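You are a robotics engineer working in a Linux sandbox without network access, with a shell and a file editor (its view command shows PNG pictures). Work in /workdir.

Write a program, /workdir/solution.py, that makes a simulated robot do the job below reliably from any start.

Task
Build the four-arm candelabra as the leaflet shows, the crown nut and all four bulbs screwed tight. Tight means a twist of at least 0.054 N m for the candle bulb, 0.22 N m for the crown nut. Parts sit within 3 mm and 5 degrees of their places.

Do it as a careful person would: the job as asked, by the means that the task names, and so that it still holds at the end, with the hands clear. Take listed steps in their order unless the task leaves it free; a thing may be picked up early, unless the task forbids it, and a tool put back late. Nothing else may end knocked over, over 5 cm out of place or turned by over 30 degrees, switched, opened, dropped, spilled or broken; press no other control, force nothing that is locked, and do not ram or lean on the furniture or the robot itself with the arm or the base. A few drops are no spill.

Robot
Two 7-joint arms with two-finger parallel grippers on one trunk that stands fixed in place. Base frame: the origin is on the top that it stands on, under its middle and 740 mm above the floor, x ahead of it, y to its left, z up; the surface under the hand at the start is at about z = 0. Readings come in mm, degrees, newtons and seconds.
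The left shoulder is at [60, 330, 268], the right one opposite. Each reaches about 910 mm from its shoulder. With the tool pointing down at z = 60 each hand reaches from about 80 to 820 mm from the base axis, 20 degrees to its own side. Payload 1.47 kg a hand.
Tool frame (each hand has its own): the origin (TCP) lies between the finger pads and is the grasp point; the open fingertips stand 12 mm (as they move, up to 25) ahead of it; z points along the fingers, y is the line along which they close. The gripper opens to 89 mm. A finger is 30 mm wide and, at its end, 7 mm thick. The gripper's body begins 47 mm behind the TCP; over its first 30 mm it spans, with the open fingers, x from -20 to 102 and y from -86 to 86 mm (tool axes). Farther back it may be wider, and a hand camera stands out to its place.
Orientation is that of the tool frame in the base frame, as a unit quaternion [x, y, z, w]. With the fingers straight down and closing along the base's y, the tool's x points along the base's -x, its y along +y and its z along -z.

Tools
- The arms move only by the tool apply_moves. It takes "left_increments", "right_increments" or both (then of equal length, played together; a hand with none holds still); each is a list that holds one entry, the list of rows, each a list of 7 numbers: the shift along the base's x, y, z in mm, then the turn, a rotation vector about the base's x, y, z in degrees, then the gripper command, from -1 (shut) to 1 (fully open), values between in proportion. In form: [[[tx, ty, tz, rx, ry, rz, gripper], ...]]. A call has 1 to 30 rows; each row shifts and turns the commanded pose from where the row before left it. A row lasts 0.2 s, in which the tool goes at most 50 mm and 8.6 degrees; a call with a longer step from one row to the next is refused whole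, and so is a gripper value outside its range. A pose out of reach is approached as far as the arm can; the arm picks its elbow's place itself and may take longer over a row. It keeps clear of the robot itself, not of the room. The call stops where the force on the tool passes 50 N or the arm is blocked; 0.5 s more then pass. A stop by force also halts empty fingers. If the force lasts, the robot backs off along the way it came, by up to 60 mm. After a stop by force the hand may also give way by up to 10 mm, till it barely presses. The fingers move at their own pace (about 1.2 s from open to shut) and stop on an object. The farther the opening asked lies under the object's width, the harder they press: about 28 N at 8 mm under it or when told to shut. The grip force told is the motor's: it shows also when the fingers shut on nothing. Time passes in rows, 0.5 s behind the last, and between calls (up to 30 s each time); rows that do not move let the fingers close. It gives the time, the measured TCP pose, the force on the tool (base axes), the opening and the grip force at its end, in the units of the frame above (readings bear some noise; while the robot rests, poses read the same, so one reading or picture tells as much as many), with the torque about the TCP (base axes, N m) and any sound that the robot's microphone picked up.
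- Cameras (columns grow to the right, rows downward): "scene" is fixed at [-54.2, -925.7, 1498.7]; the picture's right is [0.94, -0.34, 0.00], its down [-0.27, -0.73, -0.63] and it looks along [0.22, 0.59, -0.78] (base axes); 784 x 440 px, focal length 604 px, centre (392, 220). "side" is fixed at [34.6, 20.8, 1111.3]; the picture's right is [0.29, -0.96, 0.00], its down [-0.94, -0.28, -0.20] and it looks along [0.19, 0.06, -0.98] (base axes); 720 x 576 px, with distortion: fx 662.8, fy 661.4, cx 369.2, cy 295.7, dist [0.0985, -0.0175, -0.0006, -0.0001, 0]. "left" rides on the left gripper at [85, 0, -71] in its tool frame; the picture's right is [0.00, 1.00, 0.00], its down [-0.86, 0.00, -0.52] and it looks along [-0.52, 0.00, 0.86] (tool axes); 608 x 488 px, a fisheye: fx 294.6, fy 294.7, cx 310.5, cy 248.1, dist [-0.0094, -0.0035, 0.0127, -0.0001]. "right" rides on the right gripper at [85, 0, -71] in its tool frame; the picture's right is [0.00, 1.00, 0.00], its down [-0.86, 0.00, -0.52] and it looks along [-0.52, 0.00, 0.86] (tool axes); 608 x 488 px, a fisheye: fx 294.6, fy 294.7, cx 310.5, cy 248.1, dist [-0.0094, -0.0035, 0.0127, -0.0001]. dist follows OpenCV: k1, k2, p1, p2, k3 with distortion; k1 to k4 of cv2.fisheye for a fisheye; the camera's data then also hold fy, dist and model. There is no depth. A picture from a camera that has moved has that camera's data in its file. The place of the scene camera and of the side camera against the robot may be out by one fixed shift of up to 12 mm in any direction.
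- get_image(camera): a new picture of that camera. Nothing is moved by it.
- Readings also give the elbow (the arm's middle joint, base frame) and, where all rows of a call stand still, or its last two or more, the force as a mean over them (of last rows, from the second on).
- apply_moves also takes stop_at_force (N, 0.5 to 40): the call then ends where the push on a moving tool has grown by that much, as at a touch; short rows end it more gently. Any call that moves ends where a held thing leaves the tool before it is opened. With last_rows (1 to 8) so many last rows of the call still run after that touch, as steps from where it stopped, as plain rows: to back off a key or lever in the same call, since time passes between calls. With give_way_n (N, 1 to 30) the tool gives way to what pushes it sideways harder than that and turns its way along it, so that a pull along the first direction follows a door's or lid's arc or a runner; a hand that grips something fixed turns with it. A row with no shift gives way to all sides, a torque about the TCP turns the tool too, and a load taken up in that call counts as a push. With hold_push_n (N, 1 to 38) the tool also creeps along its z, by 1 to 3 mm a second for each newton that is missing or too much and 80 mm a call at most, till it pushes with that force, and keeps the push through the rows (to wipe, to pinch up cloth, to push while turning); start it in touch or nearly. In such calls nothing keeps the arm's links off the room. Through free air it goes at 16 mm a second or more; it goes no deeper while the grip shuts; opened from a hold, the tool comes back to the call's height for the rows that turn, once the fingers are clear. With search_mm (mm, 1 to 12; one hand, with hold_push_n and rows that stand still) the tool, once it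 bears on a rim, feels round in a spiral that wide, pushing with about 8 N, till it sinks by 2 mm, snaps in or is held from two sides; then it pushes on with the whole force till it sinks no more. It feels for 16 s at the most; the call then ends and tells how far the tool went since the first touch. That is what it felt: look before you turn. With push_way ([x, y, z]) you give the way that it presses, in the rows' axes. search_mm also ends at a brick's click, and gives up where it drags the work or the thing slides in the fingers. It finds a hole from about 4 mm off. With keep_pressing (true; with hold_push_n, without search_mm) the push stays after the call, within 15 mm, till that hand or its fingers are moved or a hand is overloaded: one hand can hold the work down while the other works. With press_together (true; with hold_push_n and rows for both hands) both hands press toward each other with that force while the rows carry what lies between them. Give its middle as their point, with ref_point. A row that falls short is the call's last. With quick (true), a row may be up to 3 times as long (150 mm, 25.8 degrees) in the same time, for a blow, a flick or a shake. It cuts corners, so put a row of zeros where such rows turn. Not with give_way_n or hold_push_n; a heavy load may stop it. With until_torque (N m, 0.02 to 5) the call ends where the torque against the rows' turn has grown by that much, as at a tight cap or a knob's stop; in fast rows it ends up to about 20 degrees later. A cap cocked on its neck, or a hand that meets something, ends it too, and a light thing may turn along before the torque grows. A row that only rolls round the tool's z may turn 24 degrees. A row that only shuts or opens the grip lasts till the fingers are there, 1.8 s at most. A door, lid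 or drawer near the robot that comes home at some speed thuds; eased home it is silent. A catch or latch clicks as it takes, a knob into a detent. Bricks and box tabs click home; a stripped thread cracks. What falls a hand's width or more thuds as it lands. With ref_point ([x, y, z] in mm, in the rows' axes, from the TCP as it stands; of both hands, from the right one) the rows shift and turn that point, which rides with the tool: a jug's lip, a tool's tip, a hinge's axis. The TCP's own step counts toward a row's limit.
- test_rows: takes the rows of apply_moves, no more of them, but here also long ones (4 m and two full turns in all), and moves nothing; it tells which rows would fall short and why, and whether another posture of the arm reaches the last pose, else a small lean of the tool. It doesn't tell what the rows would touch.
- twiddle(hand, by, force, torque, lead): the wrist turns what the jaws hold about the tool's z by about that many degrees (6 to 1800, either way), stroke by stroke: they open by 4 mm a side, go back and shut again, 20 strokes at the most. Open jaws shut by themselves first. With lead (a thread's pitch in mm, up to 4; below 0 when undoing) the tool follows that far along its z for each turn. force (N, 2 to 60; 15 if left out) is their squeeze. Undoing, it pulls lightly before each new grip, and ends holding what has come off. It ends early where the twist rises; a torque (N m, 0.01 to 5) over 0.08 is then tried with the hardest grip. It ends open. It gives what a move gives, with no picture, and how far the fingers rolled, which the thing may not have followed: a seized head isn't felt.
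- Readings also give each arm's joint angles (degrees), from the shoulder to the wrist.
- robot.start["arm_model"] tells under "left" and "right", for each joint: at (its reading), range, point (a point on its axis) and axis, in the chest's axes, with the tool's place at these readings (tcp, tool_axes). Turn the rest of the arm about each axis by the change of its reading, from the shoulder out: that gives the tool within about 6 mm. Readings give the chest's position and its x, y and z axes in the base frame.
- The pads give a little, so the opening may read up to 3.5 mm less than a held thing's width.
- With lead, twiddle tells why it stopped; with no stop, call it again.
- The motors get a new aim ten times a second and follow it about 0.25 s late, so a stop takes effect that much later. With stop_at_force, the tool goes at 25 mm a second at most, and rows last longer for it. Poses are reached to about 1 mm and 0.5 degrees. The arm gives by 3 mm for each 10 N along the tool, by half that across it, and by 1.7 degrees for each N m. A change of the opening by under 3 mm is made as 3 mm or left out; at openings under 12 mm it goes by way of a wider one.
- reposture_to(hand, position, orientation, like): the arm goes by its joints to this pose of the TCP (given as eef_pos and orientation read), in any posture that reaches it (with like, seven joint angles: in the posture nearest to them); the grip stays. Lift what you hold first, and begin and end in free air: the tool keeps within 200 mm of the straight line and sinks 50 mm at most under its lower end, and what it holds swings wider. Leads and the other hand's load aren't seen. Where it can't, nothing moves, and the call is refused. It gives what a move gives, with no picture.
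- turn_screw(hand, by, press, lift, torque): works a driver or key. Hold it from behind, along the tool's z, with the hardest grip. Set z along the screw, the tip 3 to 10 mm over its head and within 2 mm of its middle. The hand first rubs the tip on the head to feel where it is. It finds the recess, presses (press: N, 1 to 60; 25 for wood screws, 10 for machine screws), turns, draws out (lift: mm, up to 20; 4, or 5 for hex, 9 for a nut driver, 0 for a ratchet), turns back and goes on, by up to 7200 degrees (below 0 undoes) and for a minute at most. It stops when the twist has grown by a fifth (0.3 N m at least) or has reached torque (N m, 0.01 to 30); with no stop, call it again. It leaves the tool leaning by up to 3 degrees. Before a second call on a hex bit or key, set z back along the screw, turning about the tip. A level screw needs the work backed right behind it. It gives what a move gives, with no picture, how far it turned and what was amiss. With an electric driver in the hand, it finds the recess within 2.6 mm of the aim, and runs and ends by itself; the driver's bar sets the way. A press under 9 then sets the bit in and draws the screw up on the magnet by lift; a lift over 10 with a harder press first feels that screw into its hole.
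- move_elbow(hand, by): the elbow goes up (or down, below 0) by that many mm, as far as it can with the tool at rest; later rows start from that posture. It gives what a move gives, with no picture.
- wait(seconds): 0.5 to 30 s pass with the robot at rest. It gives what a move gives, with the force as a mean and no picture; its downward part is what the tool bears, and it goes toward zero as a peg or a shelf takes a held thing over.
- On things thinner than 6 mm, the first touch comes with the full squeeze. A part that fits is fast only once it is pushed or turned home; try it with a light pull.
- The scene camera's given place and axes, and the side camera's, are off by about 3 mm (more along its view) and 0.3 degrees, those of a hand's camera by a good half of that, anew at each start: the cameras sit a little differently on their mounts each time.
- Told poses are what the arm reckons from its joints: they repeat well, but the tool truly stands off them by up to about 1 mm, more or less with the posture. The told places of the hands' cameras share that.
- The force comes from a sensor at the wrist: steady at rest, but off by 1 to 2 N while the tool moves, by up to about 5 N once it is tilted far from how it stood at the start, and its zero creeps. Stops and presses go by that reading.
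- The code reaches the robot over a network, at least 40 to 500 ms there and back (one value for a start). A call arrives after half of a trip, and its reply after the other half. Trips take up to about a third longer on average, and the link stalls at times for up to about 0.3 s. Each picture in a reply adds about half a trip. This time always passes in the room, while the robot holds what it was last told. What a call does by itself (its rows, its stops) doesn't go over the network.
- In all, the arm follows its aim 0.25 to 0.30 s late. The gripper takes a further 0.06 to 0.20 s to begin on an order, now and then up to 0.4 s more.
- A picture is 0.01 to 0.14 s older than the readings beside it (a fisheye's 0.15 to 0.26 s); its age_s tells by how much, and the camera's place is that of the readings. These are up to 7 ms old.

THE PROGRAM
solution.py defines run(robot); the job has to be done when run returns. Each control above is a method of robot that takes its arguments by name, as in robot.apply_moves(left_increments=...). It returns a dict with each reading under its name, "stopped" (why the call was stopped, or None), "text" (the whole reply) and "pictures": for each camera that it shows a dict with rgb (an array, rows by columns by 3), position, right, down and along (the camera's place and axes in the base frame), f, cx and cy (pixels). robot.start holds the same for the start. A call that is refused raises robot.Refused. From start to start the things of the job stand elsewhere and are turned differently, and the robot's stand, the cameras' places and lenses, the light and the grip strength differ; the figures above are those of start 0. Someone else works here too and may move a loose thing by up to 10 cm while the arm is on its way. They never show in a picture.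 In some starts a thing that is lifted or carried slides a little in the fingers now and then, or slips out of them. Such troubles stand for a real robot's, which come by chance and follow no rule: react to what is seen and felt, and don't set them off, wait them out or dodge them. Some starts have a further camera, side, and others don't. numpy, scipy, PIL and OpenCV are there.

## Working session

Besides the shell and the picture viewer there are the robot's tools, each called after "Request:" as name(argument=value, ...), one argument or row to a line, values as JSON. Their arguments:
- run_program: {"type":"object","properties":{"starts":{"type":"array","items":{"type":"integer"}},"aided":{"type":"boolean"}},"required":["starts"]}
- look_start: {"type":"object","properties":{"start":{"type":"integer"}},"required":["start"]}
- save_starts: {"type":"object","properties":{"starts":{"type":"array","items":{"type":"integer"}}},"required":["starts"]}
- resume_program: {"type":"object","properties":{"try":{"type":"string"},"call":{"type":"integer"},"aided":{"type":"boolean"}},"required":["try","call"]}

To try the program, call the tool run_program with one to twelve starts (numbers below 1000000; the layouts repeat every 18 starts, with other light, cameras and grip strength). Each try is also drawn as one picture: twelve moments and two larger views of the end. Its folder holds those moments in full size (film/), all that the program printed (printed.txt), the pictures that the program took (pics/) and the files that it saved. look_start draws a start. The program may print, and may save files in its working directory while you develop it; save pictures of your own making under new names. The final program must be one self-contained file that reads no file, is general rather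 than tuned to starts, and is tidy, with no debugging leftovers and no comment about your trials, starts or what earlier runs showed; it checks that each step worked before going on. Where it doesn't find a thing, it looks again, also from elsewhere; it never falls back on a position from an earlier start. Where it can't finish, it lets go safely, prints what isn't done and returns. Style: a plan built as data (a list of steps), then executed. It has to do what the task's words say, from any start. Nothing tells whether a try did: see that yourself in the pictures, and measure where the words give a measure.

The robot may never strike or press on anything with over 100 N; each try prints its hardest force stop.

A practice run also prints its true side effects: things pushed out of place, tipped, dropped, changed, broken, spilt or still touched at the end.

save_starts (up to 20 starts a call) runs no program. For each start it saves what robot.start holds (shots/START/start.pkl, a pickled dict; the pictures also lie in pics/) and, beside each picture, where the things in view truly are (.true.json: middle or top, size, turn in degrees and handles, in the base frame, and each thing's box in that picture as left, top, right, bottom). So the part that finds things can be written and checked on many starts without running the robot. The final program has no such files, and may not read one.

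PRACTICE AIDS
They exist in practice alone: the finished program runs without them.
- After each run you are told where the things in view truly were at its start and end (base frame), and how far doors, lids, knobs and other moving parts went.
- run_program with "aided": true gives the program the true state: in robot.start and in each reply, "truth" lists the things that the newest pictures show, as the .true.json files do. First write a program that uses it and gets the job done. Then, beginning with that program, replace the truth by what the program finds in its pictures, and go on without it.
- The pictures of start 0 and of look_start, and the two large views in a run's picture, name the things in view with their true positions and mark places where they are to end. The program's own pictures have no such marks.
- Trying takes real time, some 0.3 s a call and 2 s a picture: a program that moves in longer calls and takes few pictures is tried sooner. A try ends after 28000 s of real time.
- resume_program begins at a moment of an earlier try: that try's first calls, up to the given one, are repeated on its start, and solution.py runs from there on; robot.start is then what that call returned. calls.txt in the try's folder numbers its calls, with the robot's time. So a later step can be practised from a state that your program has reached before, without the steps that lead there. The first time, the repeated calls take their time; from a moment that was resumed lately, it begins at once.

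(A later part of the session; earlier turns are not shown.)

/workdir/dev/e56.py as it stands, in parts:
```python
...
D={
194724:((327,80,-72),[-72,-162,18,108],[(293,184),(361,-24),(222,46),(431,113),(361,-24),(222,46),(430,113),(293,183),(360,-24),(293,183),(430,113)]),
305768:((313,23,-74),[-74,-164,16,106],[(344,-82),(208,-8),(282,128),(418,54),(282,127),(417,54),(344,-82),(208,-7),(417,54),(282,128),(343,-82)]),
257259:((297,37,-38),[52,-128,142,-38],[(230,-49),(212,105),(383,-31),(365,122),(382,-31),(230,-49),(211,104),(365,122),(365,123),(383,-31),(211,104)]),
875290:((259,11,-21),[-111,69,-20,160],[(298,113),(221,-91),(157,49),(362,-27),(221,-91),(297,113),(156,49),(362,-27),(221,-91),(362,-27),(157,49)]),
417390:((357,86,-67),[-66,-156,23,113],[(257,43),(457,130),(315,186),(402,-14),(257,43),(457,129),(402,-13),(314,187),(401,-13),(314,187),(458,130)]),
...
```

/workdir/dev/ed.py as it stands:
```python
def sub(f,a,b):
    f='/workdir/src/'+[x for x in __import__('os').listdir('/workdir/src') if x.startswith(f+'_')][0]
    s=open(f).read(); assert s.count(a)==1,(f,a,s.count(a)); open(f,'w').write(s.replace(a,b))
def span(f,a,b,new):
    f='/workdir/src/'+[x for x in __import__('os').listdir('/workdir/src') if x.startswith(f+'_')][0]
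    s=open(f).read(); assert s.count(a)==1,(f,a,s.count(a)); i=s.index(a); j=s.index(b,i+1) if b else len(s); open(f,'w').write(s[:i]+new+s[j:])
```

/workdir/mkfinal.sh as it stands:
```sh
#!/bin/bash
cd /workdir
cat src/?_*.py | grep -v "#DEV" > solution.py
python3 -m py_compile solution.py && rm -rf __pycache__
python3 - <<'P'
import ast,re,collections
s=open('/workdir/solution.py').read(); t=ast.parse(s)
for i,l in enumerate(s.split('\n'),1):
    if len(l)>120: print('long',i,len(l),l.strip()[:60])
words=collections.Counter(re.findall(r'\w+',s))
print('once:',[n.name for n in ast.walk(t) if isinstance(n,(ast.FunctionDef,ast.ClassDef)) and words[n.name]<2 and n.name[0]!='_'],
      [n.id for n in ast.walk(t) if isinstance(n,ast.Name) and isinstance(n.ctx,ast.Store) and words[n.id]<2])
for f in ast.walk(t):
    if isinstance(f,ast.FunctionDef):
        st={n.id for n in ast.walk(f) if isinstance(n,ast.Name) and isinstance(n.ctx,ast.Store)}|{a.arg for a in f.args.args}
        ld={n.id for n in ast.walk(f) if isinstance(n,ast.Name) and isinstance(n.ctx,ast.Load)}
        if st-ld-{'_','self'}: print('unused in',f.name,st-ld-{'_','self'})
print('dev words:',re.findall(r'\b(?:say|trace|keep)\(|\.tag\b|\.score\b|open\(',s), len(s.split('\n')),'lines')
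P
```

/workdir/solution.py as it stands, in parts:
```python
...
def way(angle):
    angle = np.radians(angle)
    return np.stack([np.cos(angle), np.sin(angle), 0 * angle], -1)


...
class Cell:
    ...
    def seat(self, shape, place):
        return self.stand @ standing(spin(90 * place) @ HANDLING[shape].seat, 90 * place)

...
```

```bash
cd /workdir && diff dev/final_046.py dev/final_056.py; sed -n 1,30p dev/final_056.py; tail -75 dev/final_056.py
```

```text
1487a1488,1489
> BULB_FREE_TURN = 1000  # degrees; the thread is nearly three turns long
> FIRM = 0.12  # N m
1491c1493,1496
<     """screwing is the hand that is still on a part which it has started on its thread, with the part's place."""
---
>     """screwing is the hand that is still on a part which it has started on its thread, with the part's place.
> 
>     started is the turn that the part has had in that first stroke.
>     """
1495c1500
<         self.tight, self.screwing = set(), None
---
>         self.tight, self.screwing, self.started = set(), None, 0
1663,1664c1668,1670
<         stroke = hand.sign * (hand.wind(hand.aim) - MID_WIND) + 150
<         hand.move(hand.aim - [0, 0, 0, stroke, 0, 0], degrees=15, hold_push_n=3.5, give_way_n=1.5, until_torque=0.12)
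---
>         yaw, stroke = hand.aim[3], hand.sign * (hand.wind(hand.aim) - MID_WIND) + 150
>         hand.move(hand.aim - [0, 0, 0, stroke, 0, 0], degrees=15, hold_push_n=3.5, give_way_n=1.5, until_torque=FIRM)
>         self.started = yaw - hand.aim[3]
1686,1696c1692,1694
<         """Turns stroke by stroke till a fresh grip meets the full twist at once, or three grips running meet it."""
<         handling, bottom, met = HANDLING[shape], hand.aim[2] - self.cell.fitted[shape, place], 0
<         for effort in [1] * 6 + [0.85] * 3:
<             hand.work("twiddle", by=1080, lead=handling.pitch, torque=effort * handling.twist)
<             self.cell.fitted[shape, place] = hand.aim[2] - bottom
<             met = met + 1 if "torque asked for" in str(hand.reply["stopped"]) else 0
<             if met == 3 or met and abs(hand.reply["fingers rolled"]) < 30:
<                 break
<             if hand.aim[2] < bottom:
<                 hand.go(shifted(hand.aim, (bottom + 1.5 - hand.aim[2]) * UP))
<         else:
---
>         """Screws a started part tight, lets go of it and makes sure that it is down."""
>         bottom = hand.aim[2] - self.cell.fitted[shape, place]
>         if not (self.ease_home(hand, bottom, place) if shape is BULB else self.drive_home(hand, bottom)):
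1699,1702c1697
<         opening = handling.grips[0].width + SPARE
<         if shape is BULB:
<             self.firm_up(hand, opening, self.cell.seat(shape, place))
<         self.let_go(hand, opening, shape, place)
---
>         self.let_go(hand, HANDLING[shape].grips[0].width + SPARE, shape, place)
1707,1715c1702,1739
<     def firm_up(self, hand, opening, seat):
<         """Turns a bulb slowly onto its stop and brings it back over its place, as screwing turns its arm a little."""
<         middle = hand.posed(seat.p, MID_WIND)[3]
<         yaw, centre = middle + wrap(seat.yaw - middle, 180), seat(0.7 * way(90))[:2]
<         if hand.shortfall([yawed(hand.aim, yaw), yawed(hand.aim, yaw - 20)]):
<             yaw = hand.refuge[3]
<         hand.grip(opening)
<         hand.go(yawed(hand.aim, yaw), degrees=15)
<         hand.go(pose_of([*centre, hand.aim[2]], yaw), rest=1)
---
>     def twiddle(self, hand, shape, angle, effort=1):
>         """Turns stroke by stroke, by the angle at most, and tells whether the twist was reached."""
>         hand.work("twiddle", by=angle, lead=HANDLING[shape].pitch, torque=effort * HANDLING[shape].twist)
>         return "torque asked for" in str(hand.reply["stopped"])
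> 
>     def drive_home(self, hand, bottom):
>         """Turns the nut till a fresh grip meets the full twist at once, or three grips running meet it."""
>         met = 0
>         for effort in [1] * 6 + [0.85] * 3:
>             met = met + 1 if self.twiddle(hand, NUT, 1080, effort) else 0
>             if met == 3 or met and abs(hand.reply["fingers rolled"]) < 30:
>                 return True
>             if hand.aim[2] < bottom:
>                 hand.go(shifted(hand.aim, (bottom + 1.5 - hand.aim[2]) * UP))
>         return False
> 
>     def ease_home(self, hand, bottom, place):
>         """Turns a bulb briskly to short of its stop, then slowly till a fresh grip meets the twist again at once.
> 
>         Meeting the stop at speed would wrench the bulb's arm round in its socket.
>         """
>         met = self.twiddle(hand, BULB, round(BULB_FREE_TURN - self.started))
>         for _ in range(12):
>             turned = self.firm_up(hand, bottom, self.cell.seat(BULB, place))
>             if met and turned < 12:
>                 return True
>             met = turned < np.inf
>         return False
> 
>     def firm_up(self, hand, bottom, seat):
>         """Grips a bulb over its place, which sets its arm straight, and gives the slow turn up to the twist, if met."""
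>         middle, quarter = hand.posed(seat.p, MID_WIND)[3] + 40, np.array([0, 0, -HANDLING[BULB].pitch / 4, -90, 0, 0])
>         start = pose_of([*seat(0.7 * way(90))[:2], bottom + 1], middle + wrap(seat.yaw - middle, 180))
>         if hand.shortfall([start, start + quarter]):
>             start[3] = hand.refuge[3]
>         hand.grip(HANDLING[BULB].grips[0].width + SPARE)
>         hand.go(yawed(hand.aim, start[3]), degrees=15)
>         hand.go(start, rest=1)
1717,1720c1741,1744
<         hand.move(hand.aim - [0, 0, 0, 60, 0, 0], degrees=0.5, until_torque=0.12)
<         if "torque" not in str(hand.reply["stopped"]):
<             raise Failed("the bulb did not get tight")
<         hand.move(np.r_[centre, hand.aim[2:]], rest=1)
---
>         hand.move(hand.aim + quarter, degrees=0.5, until_torque=FIRM)
>         turned = start[3] - hand.aim[3] if "torque" in str(hand.reply["stopped"]) else np.inf
>         hand.move(np.r_[start[:2], hand.aim[2:]], rest=1)
>         return turned
"""Builds the four-arm candelabra: arms, crown nut, drip cups, sleeves and bulbs.

Lengths are mm and angles degrees. A pose of a hand is (x, y, z, yaw, lean x, lean y):
the tool points down, is leant by the lean vector and then turned about the vertical by yaw.
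"""
import contextlib
import copy
import functools
import heapq
import itertools
from collections import namedtuple

import cv2
import numpy as np
from scipy import ndimage
from scipy.spatial import cKDTree
from scipy.spatial.transform import Rotation


# ---------------------------------------------------------------- geometry

UP = np.array([0.0, 0.0, 1.0])
DOWN = np.diag([-1.0, 1.0, -1.0])


def turn(vector):
    return cv2.Rodrigues(np.radians(vector, dtype=float))[0]


def turn_of(matrix):
                self.cell.stand.p[:2] += (hand.measured() - start)[:2]
                hand.grip(width + SPARE)
                hand.move(backed(hand.aim, NEAR), step=15)
                hand.refuge = None
                return self.survey()

    def insert(self, shape, count):
        """Sets parts of a kind in till that many are on the candelabra."""
        while HANDLING[shape].count - len(self.cell.free_places(shape)) < count:
            self.set_in(next((hand for hand in self.hands if hand.held), None) or self.take(shape))

    def tighten(self, shape, count):
        """Screws down that many parts of a kind; one that has come off again is first set in anew."""
        self.insert(shape, count)
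        if self.screwing:
            self.screw(self.screwing[0], shape, self.screwing[1])
        for key in [key for key in self.cell.fitted if key[0] is shape and key not in self.tight]:
            self.screw(self.regrasp(*key), *key)

    def recover(self, give_up_part):
        """Frees the hands, and forgets threaded parts that are not yet tight so that they are sought afresh."""
        self.screwing = None
        self.cell.fitted = {key: height for key, height in self.cell.fitted.items()
                            if key in self.tight or not HANDLING[key[0]].pitch}
        for hand in self.hands:
            self.withdraw(hand)
            if hand.held and give_up_part:
                self.put_down(hand)

    def stand_clear(self):
        for hand in self.hands:
            self.park(hand)


Step = namedtuple("Step", "title action arguments")
PLAN = [
    Step("find the stand and the parts", Job.survey, ()),
    Step("see that the stand has room", Job.make_room, ()),
    *[Step(f"set in arm {n}", Job.insert, (ARM, n)) for n in range(1, 5)],
    Step("set on the crown nut", Job.insert, (NUT, 1)),
    Step("screw the crown nut tight", Job.tighten, (NUT, 1)),
    *[Step(f"set on drip cup {n}", Job.insert, (CUP, n)) for n in range(1, 5)],
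    *[Step(f"set on sleeve {n}", Job.insert, (SLEEVE, n)) for n in range(1, 5)],
    *[step for n in range(1, 5) for step in (Step(f"set in bulb {n}", Job.insert, (BULB, n)),
                                             Step(f"screw bulb {n} tight", Job.tighten, (BULB, n)))],
    Step("take the hands clear", Job.stand_clear, ()),
]
TRIES = 12


def carry_out(job, step):
    """Tries a step several times, looking the table over again after each failure."""
    for attempt in range(TRIES):
        try:
            if attempt:
                job.recover(give_up_part=attempt % 3 == 0)
                job.survey()
            step.action(job, *step.arguments)
            job.cell.doubts.clear()
            return True
        except (Failed, ValueError, ArithmeticError, LookupError) as trouble:
            print(f"{step.title}: {trouble}")
    return False


def run(robot):
    job = Job(robot)
    for number, step in enumerate(PLAN):
        if not carry_out(job, step):
            with contextlib.suppress(Failed):
                job.recover(give_up_part=True)
                job.stand_clear()
            print("Not done:", "; ".join(step.title for step in PLAN[number:-1]))
            return
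    print("The candelabra is built.")
```

```bash
cd /workdir/dev && cat >> e56.py <<'E'
print('--- angle of each holder about the stand, less the stand turn (deg); 1.57 deg = 3 mm')
allm=[];res=[]
for s,((x,y,t),A,P) in D.items():
    P=np.array(P,float)
    a0=np.radians(t+90*np.arange(4)); U=np.c_[np.cos(a0),np.sin(a0)]; V=np.c_[-U[:,1],U[:,0]]
    H0=[x,y]+109*U
    idx=np.array([np.linalg.norm(H0-p,axis=1).argmin() for p in P]); M=np.array([P[idx==k].mean(0) for k in range(4)])
    rad=((M-[x,y])*U).sum(1); c=np.array([x,y])+((rad-rad.mean())[:,None]*U).sum(0)/2
    ang=np.degrees(((M-c)*V).sum(1)/109); allm.append(ang.mean()); res+=list(ang-ang.mean())
    print(s,s%18,'dir',[int((t+90*k+180)%360-180) for k in range(4)],np.round(ang,2),'mean %.2f'%ang.mean(),'r %.2f'%rad.mean())
print('bias %.2f +- %.2f, sd of means %.2f (rounding alone 0.29), sd within %.2f'%(np.mean(allm),np.std(allm)/12**.5,np.std(allm),np.std(res)*(4/3)**.5))
E
python3 e56.py | sed -n '26,$p'; grep -n "0.7 \* way(90)\|way(90)" final_056.py; grep -n "def let_go" -A32 final_056.py
```

```text
--- angle of each holder about the stand, less the stand turn (deg); 1.57 deg = 3 mm
194724 0 dir [-72, 18, 108, -162] [ 0.44 -0.15 -0.29 -0.2 ] mean -0.05 r 109.23
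305768 2 dir [-74, 16, 106, -164] [0.41 0.61 0.37 0.14] mean 0.38 r 109.18
257259 3 dir [-38, 52, 142, -128] [-0.47 -0.44 -0.14 -0.03] mean -0.27 r 109.11
875290 4 dir [-21, 69, 159, -111] [0.71 0.48 0.68 0.4 ] mean 0.57 r 109.20
417390 6 dir [-67, 23, 113, -157] [1.06 0.4  0.12 0.38] mean 0.49 r 109.12
982105 7 dir [-52, 38, 128, -142] [ 0.87  0.56 -0.15  0.43] mean 0.43 r 109.14
183538 10 dir [-43, 47, 137, -133] [0.29 0.23 0.41 0.36] mean 0.32 r 109.04
883433 11 dir [-23, 67, 157, -113] [1.21 0.11 0.12 1.15] mean 0.65 r 109.11
292692 12 dir [-55, 35, 125, -145] [1.16 0.76 0.73 0.46] mean 0.78 r 109.18
416605 13 dir [-35, 55, 145, -125] [0.19 0.35 1.17 0.52] mean 0.56 r 109.33
192814 16 dir [-23, 67, 157, -113] [ 0.26 -0.15 -0.11  0.77] mean 0.19 r 109.21
468719 17 dir [-75, 15, 105, -165] [-0.39 -0.41 -0.22 -0.37] mean -0.35 r 109.04
bias 0.31 +- 0.10, sd of means 0.34 (rounding alone 0.29), sd within 0.34
202:                rows += [[at(corner, 0) + [0, s, 0], way(90), at(before, 0), at(normal, 0)]
1734:        start = pose_of([*seat(0.7 * way(90))[:2], bottom + 1], middle + wrap(seat.yaw - middle, 180))
1624:    def let_go(self, hand, opening, shape, place):
1625-        """Opens, draws back as it came in and makes sure that the part has stayed on its seat."""
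1626-        hand.grip(opening)
1627-        pose = yawed(hand.aim, hand.refuge[3])
1628-        hand.go(pose, backed(pose, 20), step=7)
1629-        hand.go(backed(hand.aim, NEAR - 20), step=20, rest=2)
1630-        hand.refuge = self.screwing = None
1631-        if not self.cell.confirm([hand.look()], shape, place, self.cell.fitted[shape, place]):
1632-            raise Failed(f"the {shape.name} did not stay on its seat")
1633-
1634-    def put_back(self, hand):
1635-        """Returns the held part to where it was taken from."""
1636-        home, lift = hand.held.home, lift_for(hand.held.home)
1637-
1638-        def pose_at(height):
1639-            return hand.pose_for(standing(height * UP) @ home @ hand.held.frame.inverse())
1640-
1641-        if hand.held.doubted:
1642-            self.show(hand)
1643-        if self.reach(hand, backed(pose_at(lift), HOVER), pose_at(0)):
1644-            hand.refuge = hand.aim
1645-            hand.go(pose_at(lift), step=5, stop_at_force=6)
1646-            self.lower(hand, home, pose_at, lift - 6, 0, 5)
1647-            hand.held = None
1648-
1649-    def put_down(self, hand):
1650-        """Returns the held part to its place if it can, or else sets it down on free ground."""
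1651-        if hand.held.home:
1652-            with contextlib.suppress(Failed):
1653-                self.put_back(hand)
1654-            self.withdraw(hand)
1655-        if hand.held:
1656-            for *_, pose in varied(self.planner.asides(hand, self.other(hand))):
```

```bash
cd /workdir && sed -n 1484,1756p solution.py
```

```text
# ---------------------------------------------------------------- the job

POKES = [np.zeros(3), *(1.2 * way(np.arange(0, 360, 90))), *(2.2 * way(np.arange(45, 405, 60)))]
BULB_FREE_TURN = 1000  # degrees; the thread is nearly three turns long
FIRM = 0.12  # N m


class Job(Crew):
    """screwing is the hand that is still on a part which it has started on its thread, with the part's place.

    started is the turn that the part has had in that first stroke.
    """

    def __init__(self, robot):
        super().__init__(robot)
        self.tight, self.screwing, self.started = set(), None, 0

    # taking

    def close_on(self, hand, pose, width):
        """Goes in along the tool to the pose and grips what is there."""
        hand.refuge = hand.aim
        hand.move(pose, step=5, rest=2, stop_at_force=6)
        if length(hand.measured()[:3] - pose[:3]) > 3.5:
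            raise Failed("the fingers met something on their way in")
        hand.grip(0)
        if abs(hand.width + 0.5 - width) > 3.5:
            raise Failed("the fingers did not close on the part")

    def go_for(self, shape):
        """Brings a hand to above a loose part that it can take."""
        things = [thing for thing in self.cell.loose if thing.shape is shape]
        grasps = (varied(self.planner.grasps(self.hands, things, ways)) for ways in (holds, pinches))
        for hand, thing, held, pose in itertools.chain.from_iterable(grasps):
            self.park(self.other(hand))
            seats = [seat for *_, seat in varied(self.planner.placements(hand, held), 5)]
            troubles = (hand.shortfall([*hand.way_over(hand.aim, seat, 280), seat]) for seat in seats)
            if seats and all(trouble and "another posture" not in trouble for trouble in troubles):
                continue
            hand.grip(held.grip.width + held.grip.spare)
            lifted = shifted(pose, lift_for(thing.frame) * UP)
            if self.reach(hand, backed(pose, HOVER), pose, lifted, backed(lifted, HOVER)):
                return hand, thing, held, pose, bool(seats)
        self.make_room(things)
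        raise Failed(f"no {shape.name} was in reach" if things else f"no {shape.name} was found")

    def take(self, shape):
        hand, thing, held, pose, direct = self.go_for(shape)
        hold = thing.frame.inverse() @ frame_of(pose)
        self.planner.misses.append((hand, pose))
        for distance, enough in ((HOVER, SURE), (NEAR, LIKELY)):
            if distance != HOVER:
                hand.go(backed(pose, distance), step=20, rest=2)
            found = self.cell.measure([hand.look()], thing, enough)
            if found <= enough:
                self.cell.doubt(thing)
                raise Failed(f"the {shape.name} is not where it was")
            pose = hand.pose_for(thing.frame @ hold, hand.wind(pose))
        self.close_on(hand, pose, held.grip.width)
        self.cell.loose.remove(thing)
        frame = frame_of(pose) @ held.frame
        held.frame, held.width = frame_of(hand.measured()).inverse() @ frame, hand.width
        held.frame.p[1] -= held.frame(np.array(held.grip.point))[1]
        held.home = frame if direct and tilt(frame.axis) < 5 else None
        hand.held = held
        lifted = shifted(hand.aim, lift_for(frame) * UP)
        hand.go(lifted, backed(lifted, HOVER), step=5, rest=2, stop_at_force=12)
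        hand.refuge = None
        hand.look()
        self.planner.misses.pop()
        return hand

    # setting in and down

    def lower(self, hand, seat, pose_at, entry, bottom, enough):
        """Feels the held part past a rim at the entry height down to the bottom, or far enough toward it."""
        shape = hand.held.shape
        pressing = dict(hold_push_n=hand.held.grip.push, push_way=[0, 0, -1])

        def height():
            return (hand.carries().p - seat.p)[2]

        def press():
            before = np.inf
            while bottom + 1.5 < height() < before - 2:
                before = height()
                hand.move(hand.aim, rest=6, give_way_n=1.5, **pressing)

        for poke in POKES[:None if shape is NUT else 3]:
            clear = shifted(hand.aim, max(0, entry + 4 - height()) * UP)
            hand.go(clear, shifted(pose_at(entry + 4), poke), step=5, rest=1)
            hand.move(shifted(pose_at(bottom - 4), poke), step=1.2, stop_at_force=2.5)
            press()
            if height() > enough and shape is not NUT:
                hand.move(hand.aim, rest=2, search_mm=2.5, **pressing)
            if height() < enough:
                return
        hand.held.doubted = shape is ARM
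        raise Failed(f"the {shape.name} did not go in")

    def sight(self, hand, views, shape, place):
        """Adds a view of the seat and gives the seat's frame, unless the candelabra or the held part has moved far."""
        before = hand.held and hand.held.frame.axis
        views.append(hand.look())
        if hand.held and (hand.held.doubted or length(hand.held.frame.axis - before) > 0.15):
            raise Failed(f"the {shape.name} has moved between the fingers")
        if len(views) == 1 and not self.cell.track(views):
            raise Failed("the candelabra is not where it was")
        return self.cell.sight(views, shape, place)

    def set_in(self, hand):
        shape, handling, views = hand.held.shape, HANDLING[hand.held.shape], []
        if hand.held.doubted and hand.held.grip.push:
            self.show(hand)
        for place, yaw, pose in varied(self.planner.placements(hand, hand.held)):
            if self.reach(hand, outlook(pose, handling.entry), shifted(pose, (handling.entry + 22) * UP), pose):
                break
        else:
            self.put_down(hand)
            raise Failed(f"the {shape.name} had to be laid down for a better hold")

        def pose_at(height):
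            return hand.pose_for(seat @ standing(height * UP, yaw) @ hand.held.frame.inverse(), hand.wind(pose))

        self.planner.misses.append((hand, pose))
        seat = self.sight(hand, views, shape, place)
        hand.go(pose_at(handling.entry + 22), step=20, rest=2)
        hand.refuge = hand.aim
        seat = self.sight(hand, views, shape, place)
        self.lower(hand, seat, pose_at, handling.entry, handling.thread, handling.enough)
        self.planner.misses.pop()
        if handling.pitch and length(hand.aim[4:]) < 3:
            self.start_thread(hand, seat)
            self.screwing = hand, place
        self.cell.fitted[shape, place] = (hand.carries().p - seat.p)[2] if handling.pitch else 0
        opening, hand.held = hand.width + SPARE, None
        if not self.screwing:
            self.let_go(hand, opening, shape, place)

    def let_go(self, hand, opening, shape, place):
        """Opens, draws back as it came in and makes sure that the part has stayed on its seat."""
        hand.grip(opening)
        pose = yawed(hand.aim, hand.refuge[3])
        hand.go(pose, backed(pose, 20), step=7)
        hand.go(backed(hand.aim, NEAR - 20), step=20, rest=2)
        hand.refuge = self.screwing = None
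        if not self.cell.confirm([hand.look()], shape, place, self.cell.fitted[shape, place]):
            raise Failed(f"the {shape.name} did not stay on its seat")

    def put_back(self, hand):
        """Returns the held part to where it was taken from."""
        home, lift = hand.held.home, lift_for(hand.held.home)

        def pose_at(height):
            return hand.pose_for(standing(height * UP) @ home @ hand.held.frame.inverse())

        if hand.held.doubted:
            self.show(hand)
        if self.reach(hand, backed(pose_at(lift), HOVER), pose_at(0)):
            hand.refuge = hand.aim
            hand.go(pose_at(lift), step=5, stop_at_force=6)
            self.lower(hand, home, pose_at, lift - 6, 0, 5)
            hand.held = None

    def put_down(self, hand):
        """Returns the held part to its place if it can, or else sets it down on free ground."""
        if hand.held.home:
            with contextlib.suppress(Failed):
                self.put_back(hand)
            self.withdraw(hand)
        if hand.held:
            for *_, pose in varied(self.planner.asides(hand, self.other(hand))):
                if self.reach(hand, backed(pose, HOVER), pose):
                    hand.refuge = hand.aim
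                    hand.move(shifted(pose, -20 * UP), step=4, stop_at_force=3)
                    hand.held = None
                    return self.withdraw(hand)
            raise Failed(f"there is no free ground for the {hand.held.shape.name}")

    # screwing

    def stroke(self, hand):
        """Turns clockwise as far as the last joint goes, pressing lightly."""
        yaw, stroke = hand.aim[3], hand.sign * (hand.wind(hand.aim) - MID_WIND) + 150
        hand.move(hand.aim - [0, 0, 0, stroke, 0, 0], degrees=15, hold_push_n=3.5, give_way_n=1.5, until_torque=FIRM)
        self.started = yaw - hand.aim[3]

    def start_thread(self, hand, seat):
        self.stroke(hand)
        if (hand.carries().p - seat.p)[2] > HANDLING[hand.held.shape].thread + 1.3:
            raise Failed(f"the {hand.held.shape.name} did not take its thread")

    def regrasp(self, shape, place):
        width = HANDLING[shape].grips[0].width
        for _, (hand, pose) in self.planner.regrasps(self.hands, self.cell.part(shape, place)):
            hand.grip(width + SPARE)
            if self.reach(hand, backed(pose, NEAR), pose):
                break
        else:
            raise Failed(f"the {shape.name} is out of reach for screwing")
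        pose[:2] = self.sight(hand, [], shape, place).p[:2]
        hand.go(backed(pose, NEAR))
        self.close_on(hand, pose, width)
        self.stroke(hand)
        return hand

    def screw(self, hand, shape, place):
        """Screws a started part tight, lets go of it and makes sure that it is down."""
        bottom = hand.aim[2] - self.cell.fitted[shape, place]
        if not (self.ease_home(hand, bottom, place) if shape is BULB else self.drive_home(hand, bottom)):
            raise Failed(f"the {shape.name} did not get tight")
        self.cell.fitted[shape, place] = 0
        self.let_go(hand, HANDLING[shape].grips[0].width + SPARE, shape, place)
        if self.cell.fitted[shape, place] > 4:
            raise Failed(f"the {shape.name} has stopped high on its thread")
        self.tight.add((shape, place))

    def twiddle(self, hand, shape, angle, effort=1):
        """Turns stroke by stroke, by the angle at most, and tells whether the twist was reached."""
        hand.work("twiddle", by=angle, lead=HANDLING[shape].pitch, torque=effort * HANDLING[shape].twist)
        return "torque asked for" in str(hand.reply["stopped"])

    def drive_home(self, hand, bottom):
        """Turns the nut till a fresh grip meets the full twist at once, or three grips running meet it."""
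        met = 0
        for effort in [1] * 6 + [0.85] * 3:
            met = met + 1 if self.twiddle(hand, NUT, 1080, effort) else 0
            if met == 3 or met and abs(hand.reply["fingers rolled"]) < 30:
                return True
            if hand.aim[2] < bottom:
                hand.go(shifted(hand.aim, (bottom + 1.5 - hand.aim[2]) * UP))
        return False

    def ease_home(self, hand, bottom, place):
        """Turns a bulb briskly to short of its stop, then slowly till a fresh grip meets the twist again at once.

        Meeting the stop at speed would wrench the bulb's arm round in its socket.
        """
        met = self.twiddle(hand, BULB, round(BULB_FREE_TURN - self.started))
        for _ in range(12):
            turned = self.firm_up(hand, bottom, self.cell.seat(BULB, place))
            if met and turned < 12:
                return True
            met = turned < np.inf
        return False

    def firm_up(self, hand, bottom, seat):
        """Grips a bulb over its place, which sets its arm straight, and gives the slow turn up to the twist, if met."""
        middle, quarter = hand.posed(seat.p, MID_WIND)[3] + 40, np.array([0, 0, -HANDLING[BULB].pitch / 4, -90, 0, 0])
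        start = pose_of([*seat(0.7 * way(90))[:2], bottom + 1], middle + wrap(seat.yaw - middle, 180))
        if hand.shortfall([start, start + quarter]):
            start[3] = hand.refuge[3]
        hand.grip(HANDLING[BULB].grips[0].width + SPARE)
        hand.go(yawed(hand.aim, start[3]), degrees=15)
        hand.go(start, rest=1)
        hand.grip(0)
        hand.move(hand.aim + quarter, degrees=0.5, until_torque=FIRM)
        turned = start[3] - hand.aim[3] if "torque" in str(hand.reply["stopped"]) else np.inf
        hand.move(np.r_[start[:2], hand.aim[2:]], rest=1)
        return turned

    # steps

    def make_room(self, blocked=()):
        """Slides the stand if it is too close to the parts, above all to the blocked ones, or to the robot."""
        for hand, width, start, end in varied(self.planner.slides(self.hands, blocked)):
            hand.grip(width + SPARE)
            if self.reach(hand, backed(start, NEAR), start, end):
                if not self.cell.track([hand.look()]) or length((self.cell.stand.p - start[:3])[:2]) > 5:
                    raise Failed("the stand is not where it was")
                self.close_on(hand, start, width)
                hand.move(backed(start, 1.5), backed(end, 1.5), end, step=4)
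```

```bash
cd /workdir/dev && python3 - <<'E'
from ed import *
sub('h','[*seat(0.7 * way(90))[:2], bottom + 1]','[*seat.p[:2], bottom + 1]')
E
cd .. && ./mkfinal.sh && diff dev/final_056.py solution.py; cp solution.py dev/final_057.py; python3 - <<'E'
import glob,random
used={int(d.split('start')[-1]) for d in glob.glob('/workdir/runs/*_start*')}|{int(d.split('/')[-1]) for d in glob.glob('/workdir/shots/*')}
random.seed(57); out=[]
for lay in [1,5,8,9,14,15,11,12,6,13,3,17]:
    while True:
        n=random.randrange(1000,55000)*18+lay
        if n not in used: out.append(n); break
print(out)
E
```

```text
once: ['run'] []
dev words: [] 1832 lines
1734c1734
<         start = pose_of([*seat(0.7 * way(90))[:2], bottom + 1], middle + wrap(seat.yaw - middle, 180))
---
>         start = pose_of([*seat.p[:2], bottom + 1], middle + wrap(seat.yaw - middle, 180))
[68203, 451823, 713618, 732033, 40784, 283263, 624485, 396930, 581118, 360391, 533541, 768293]
```

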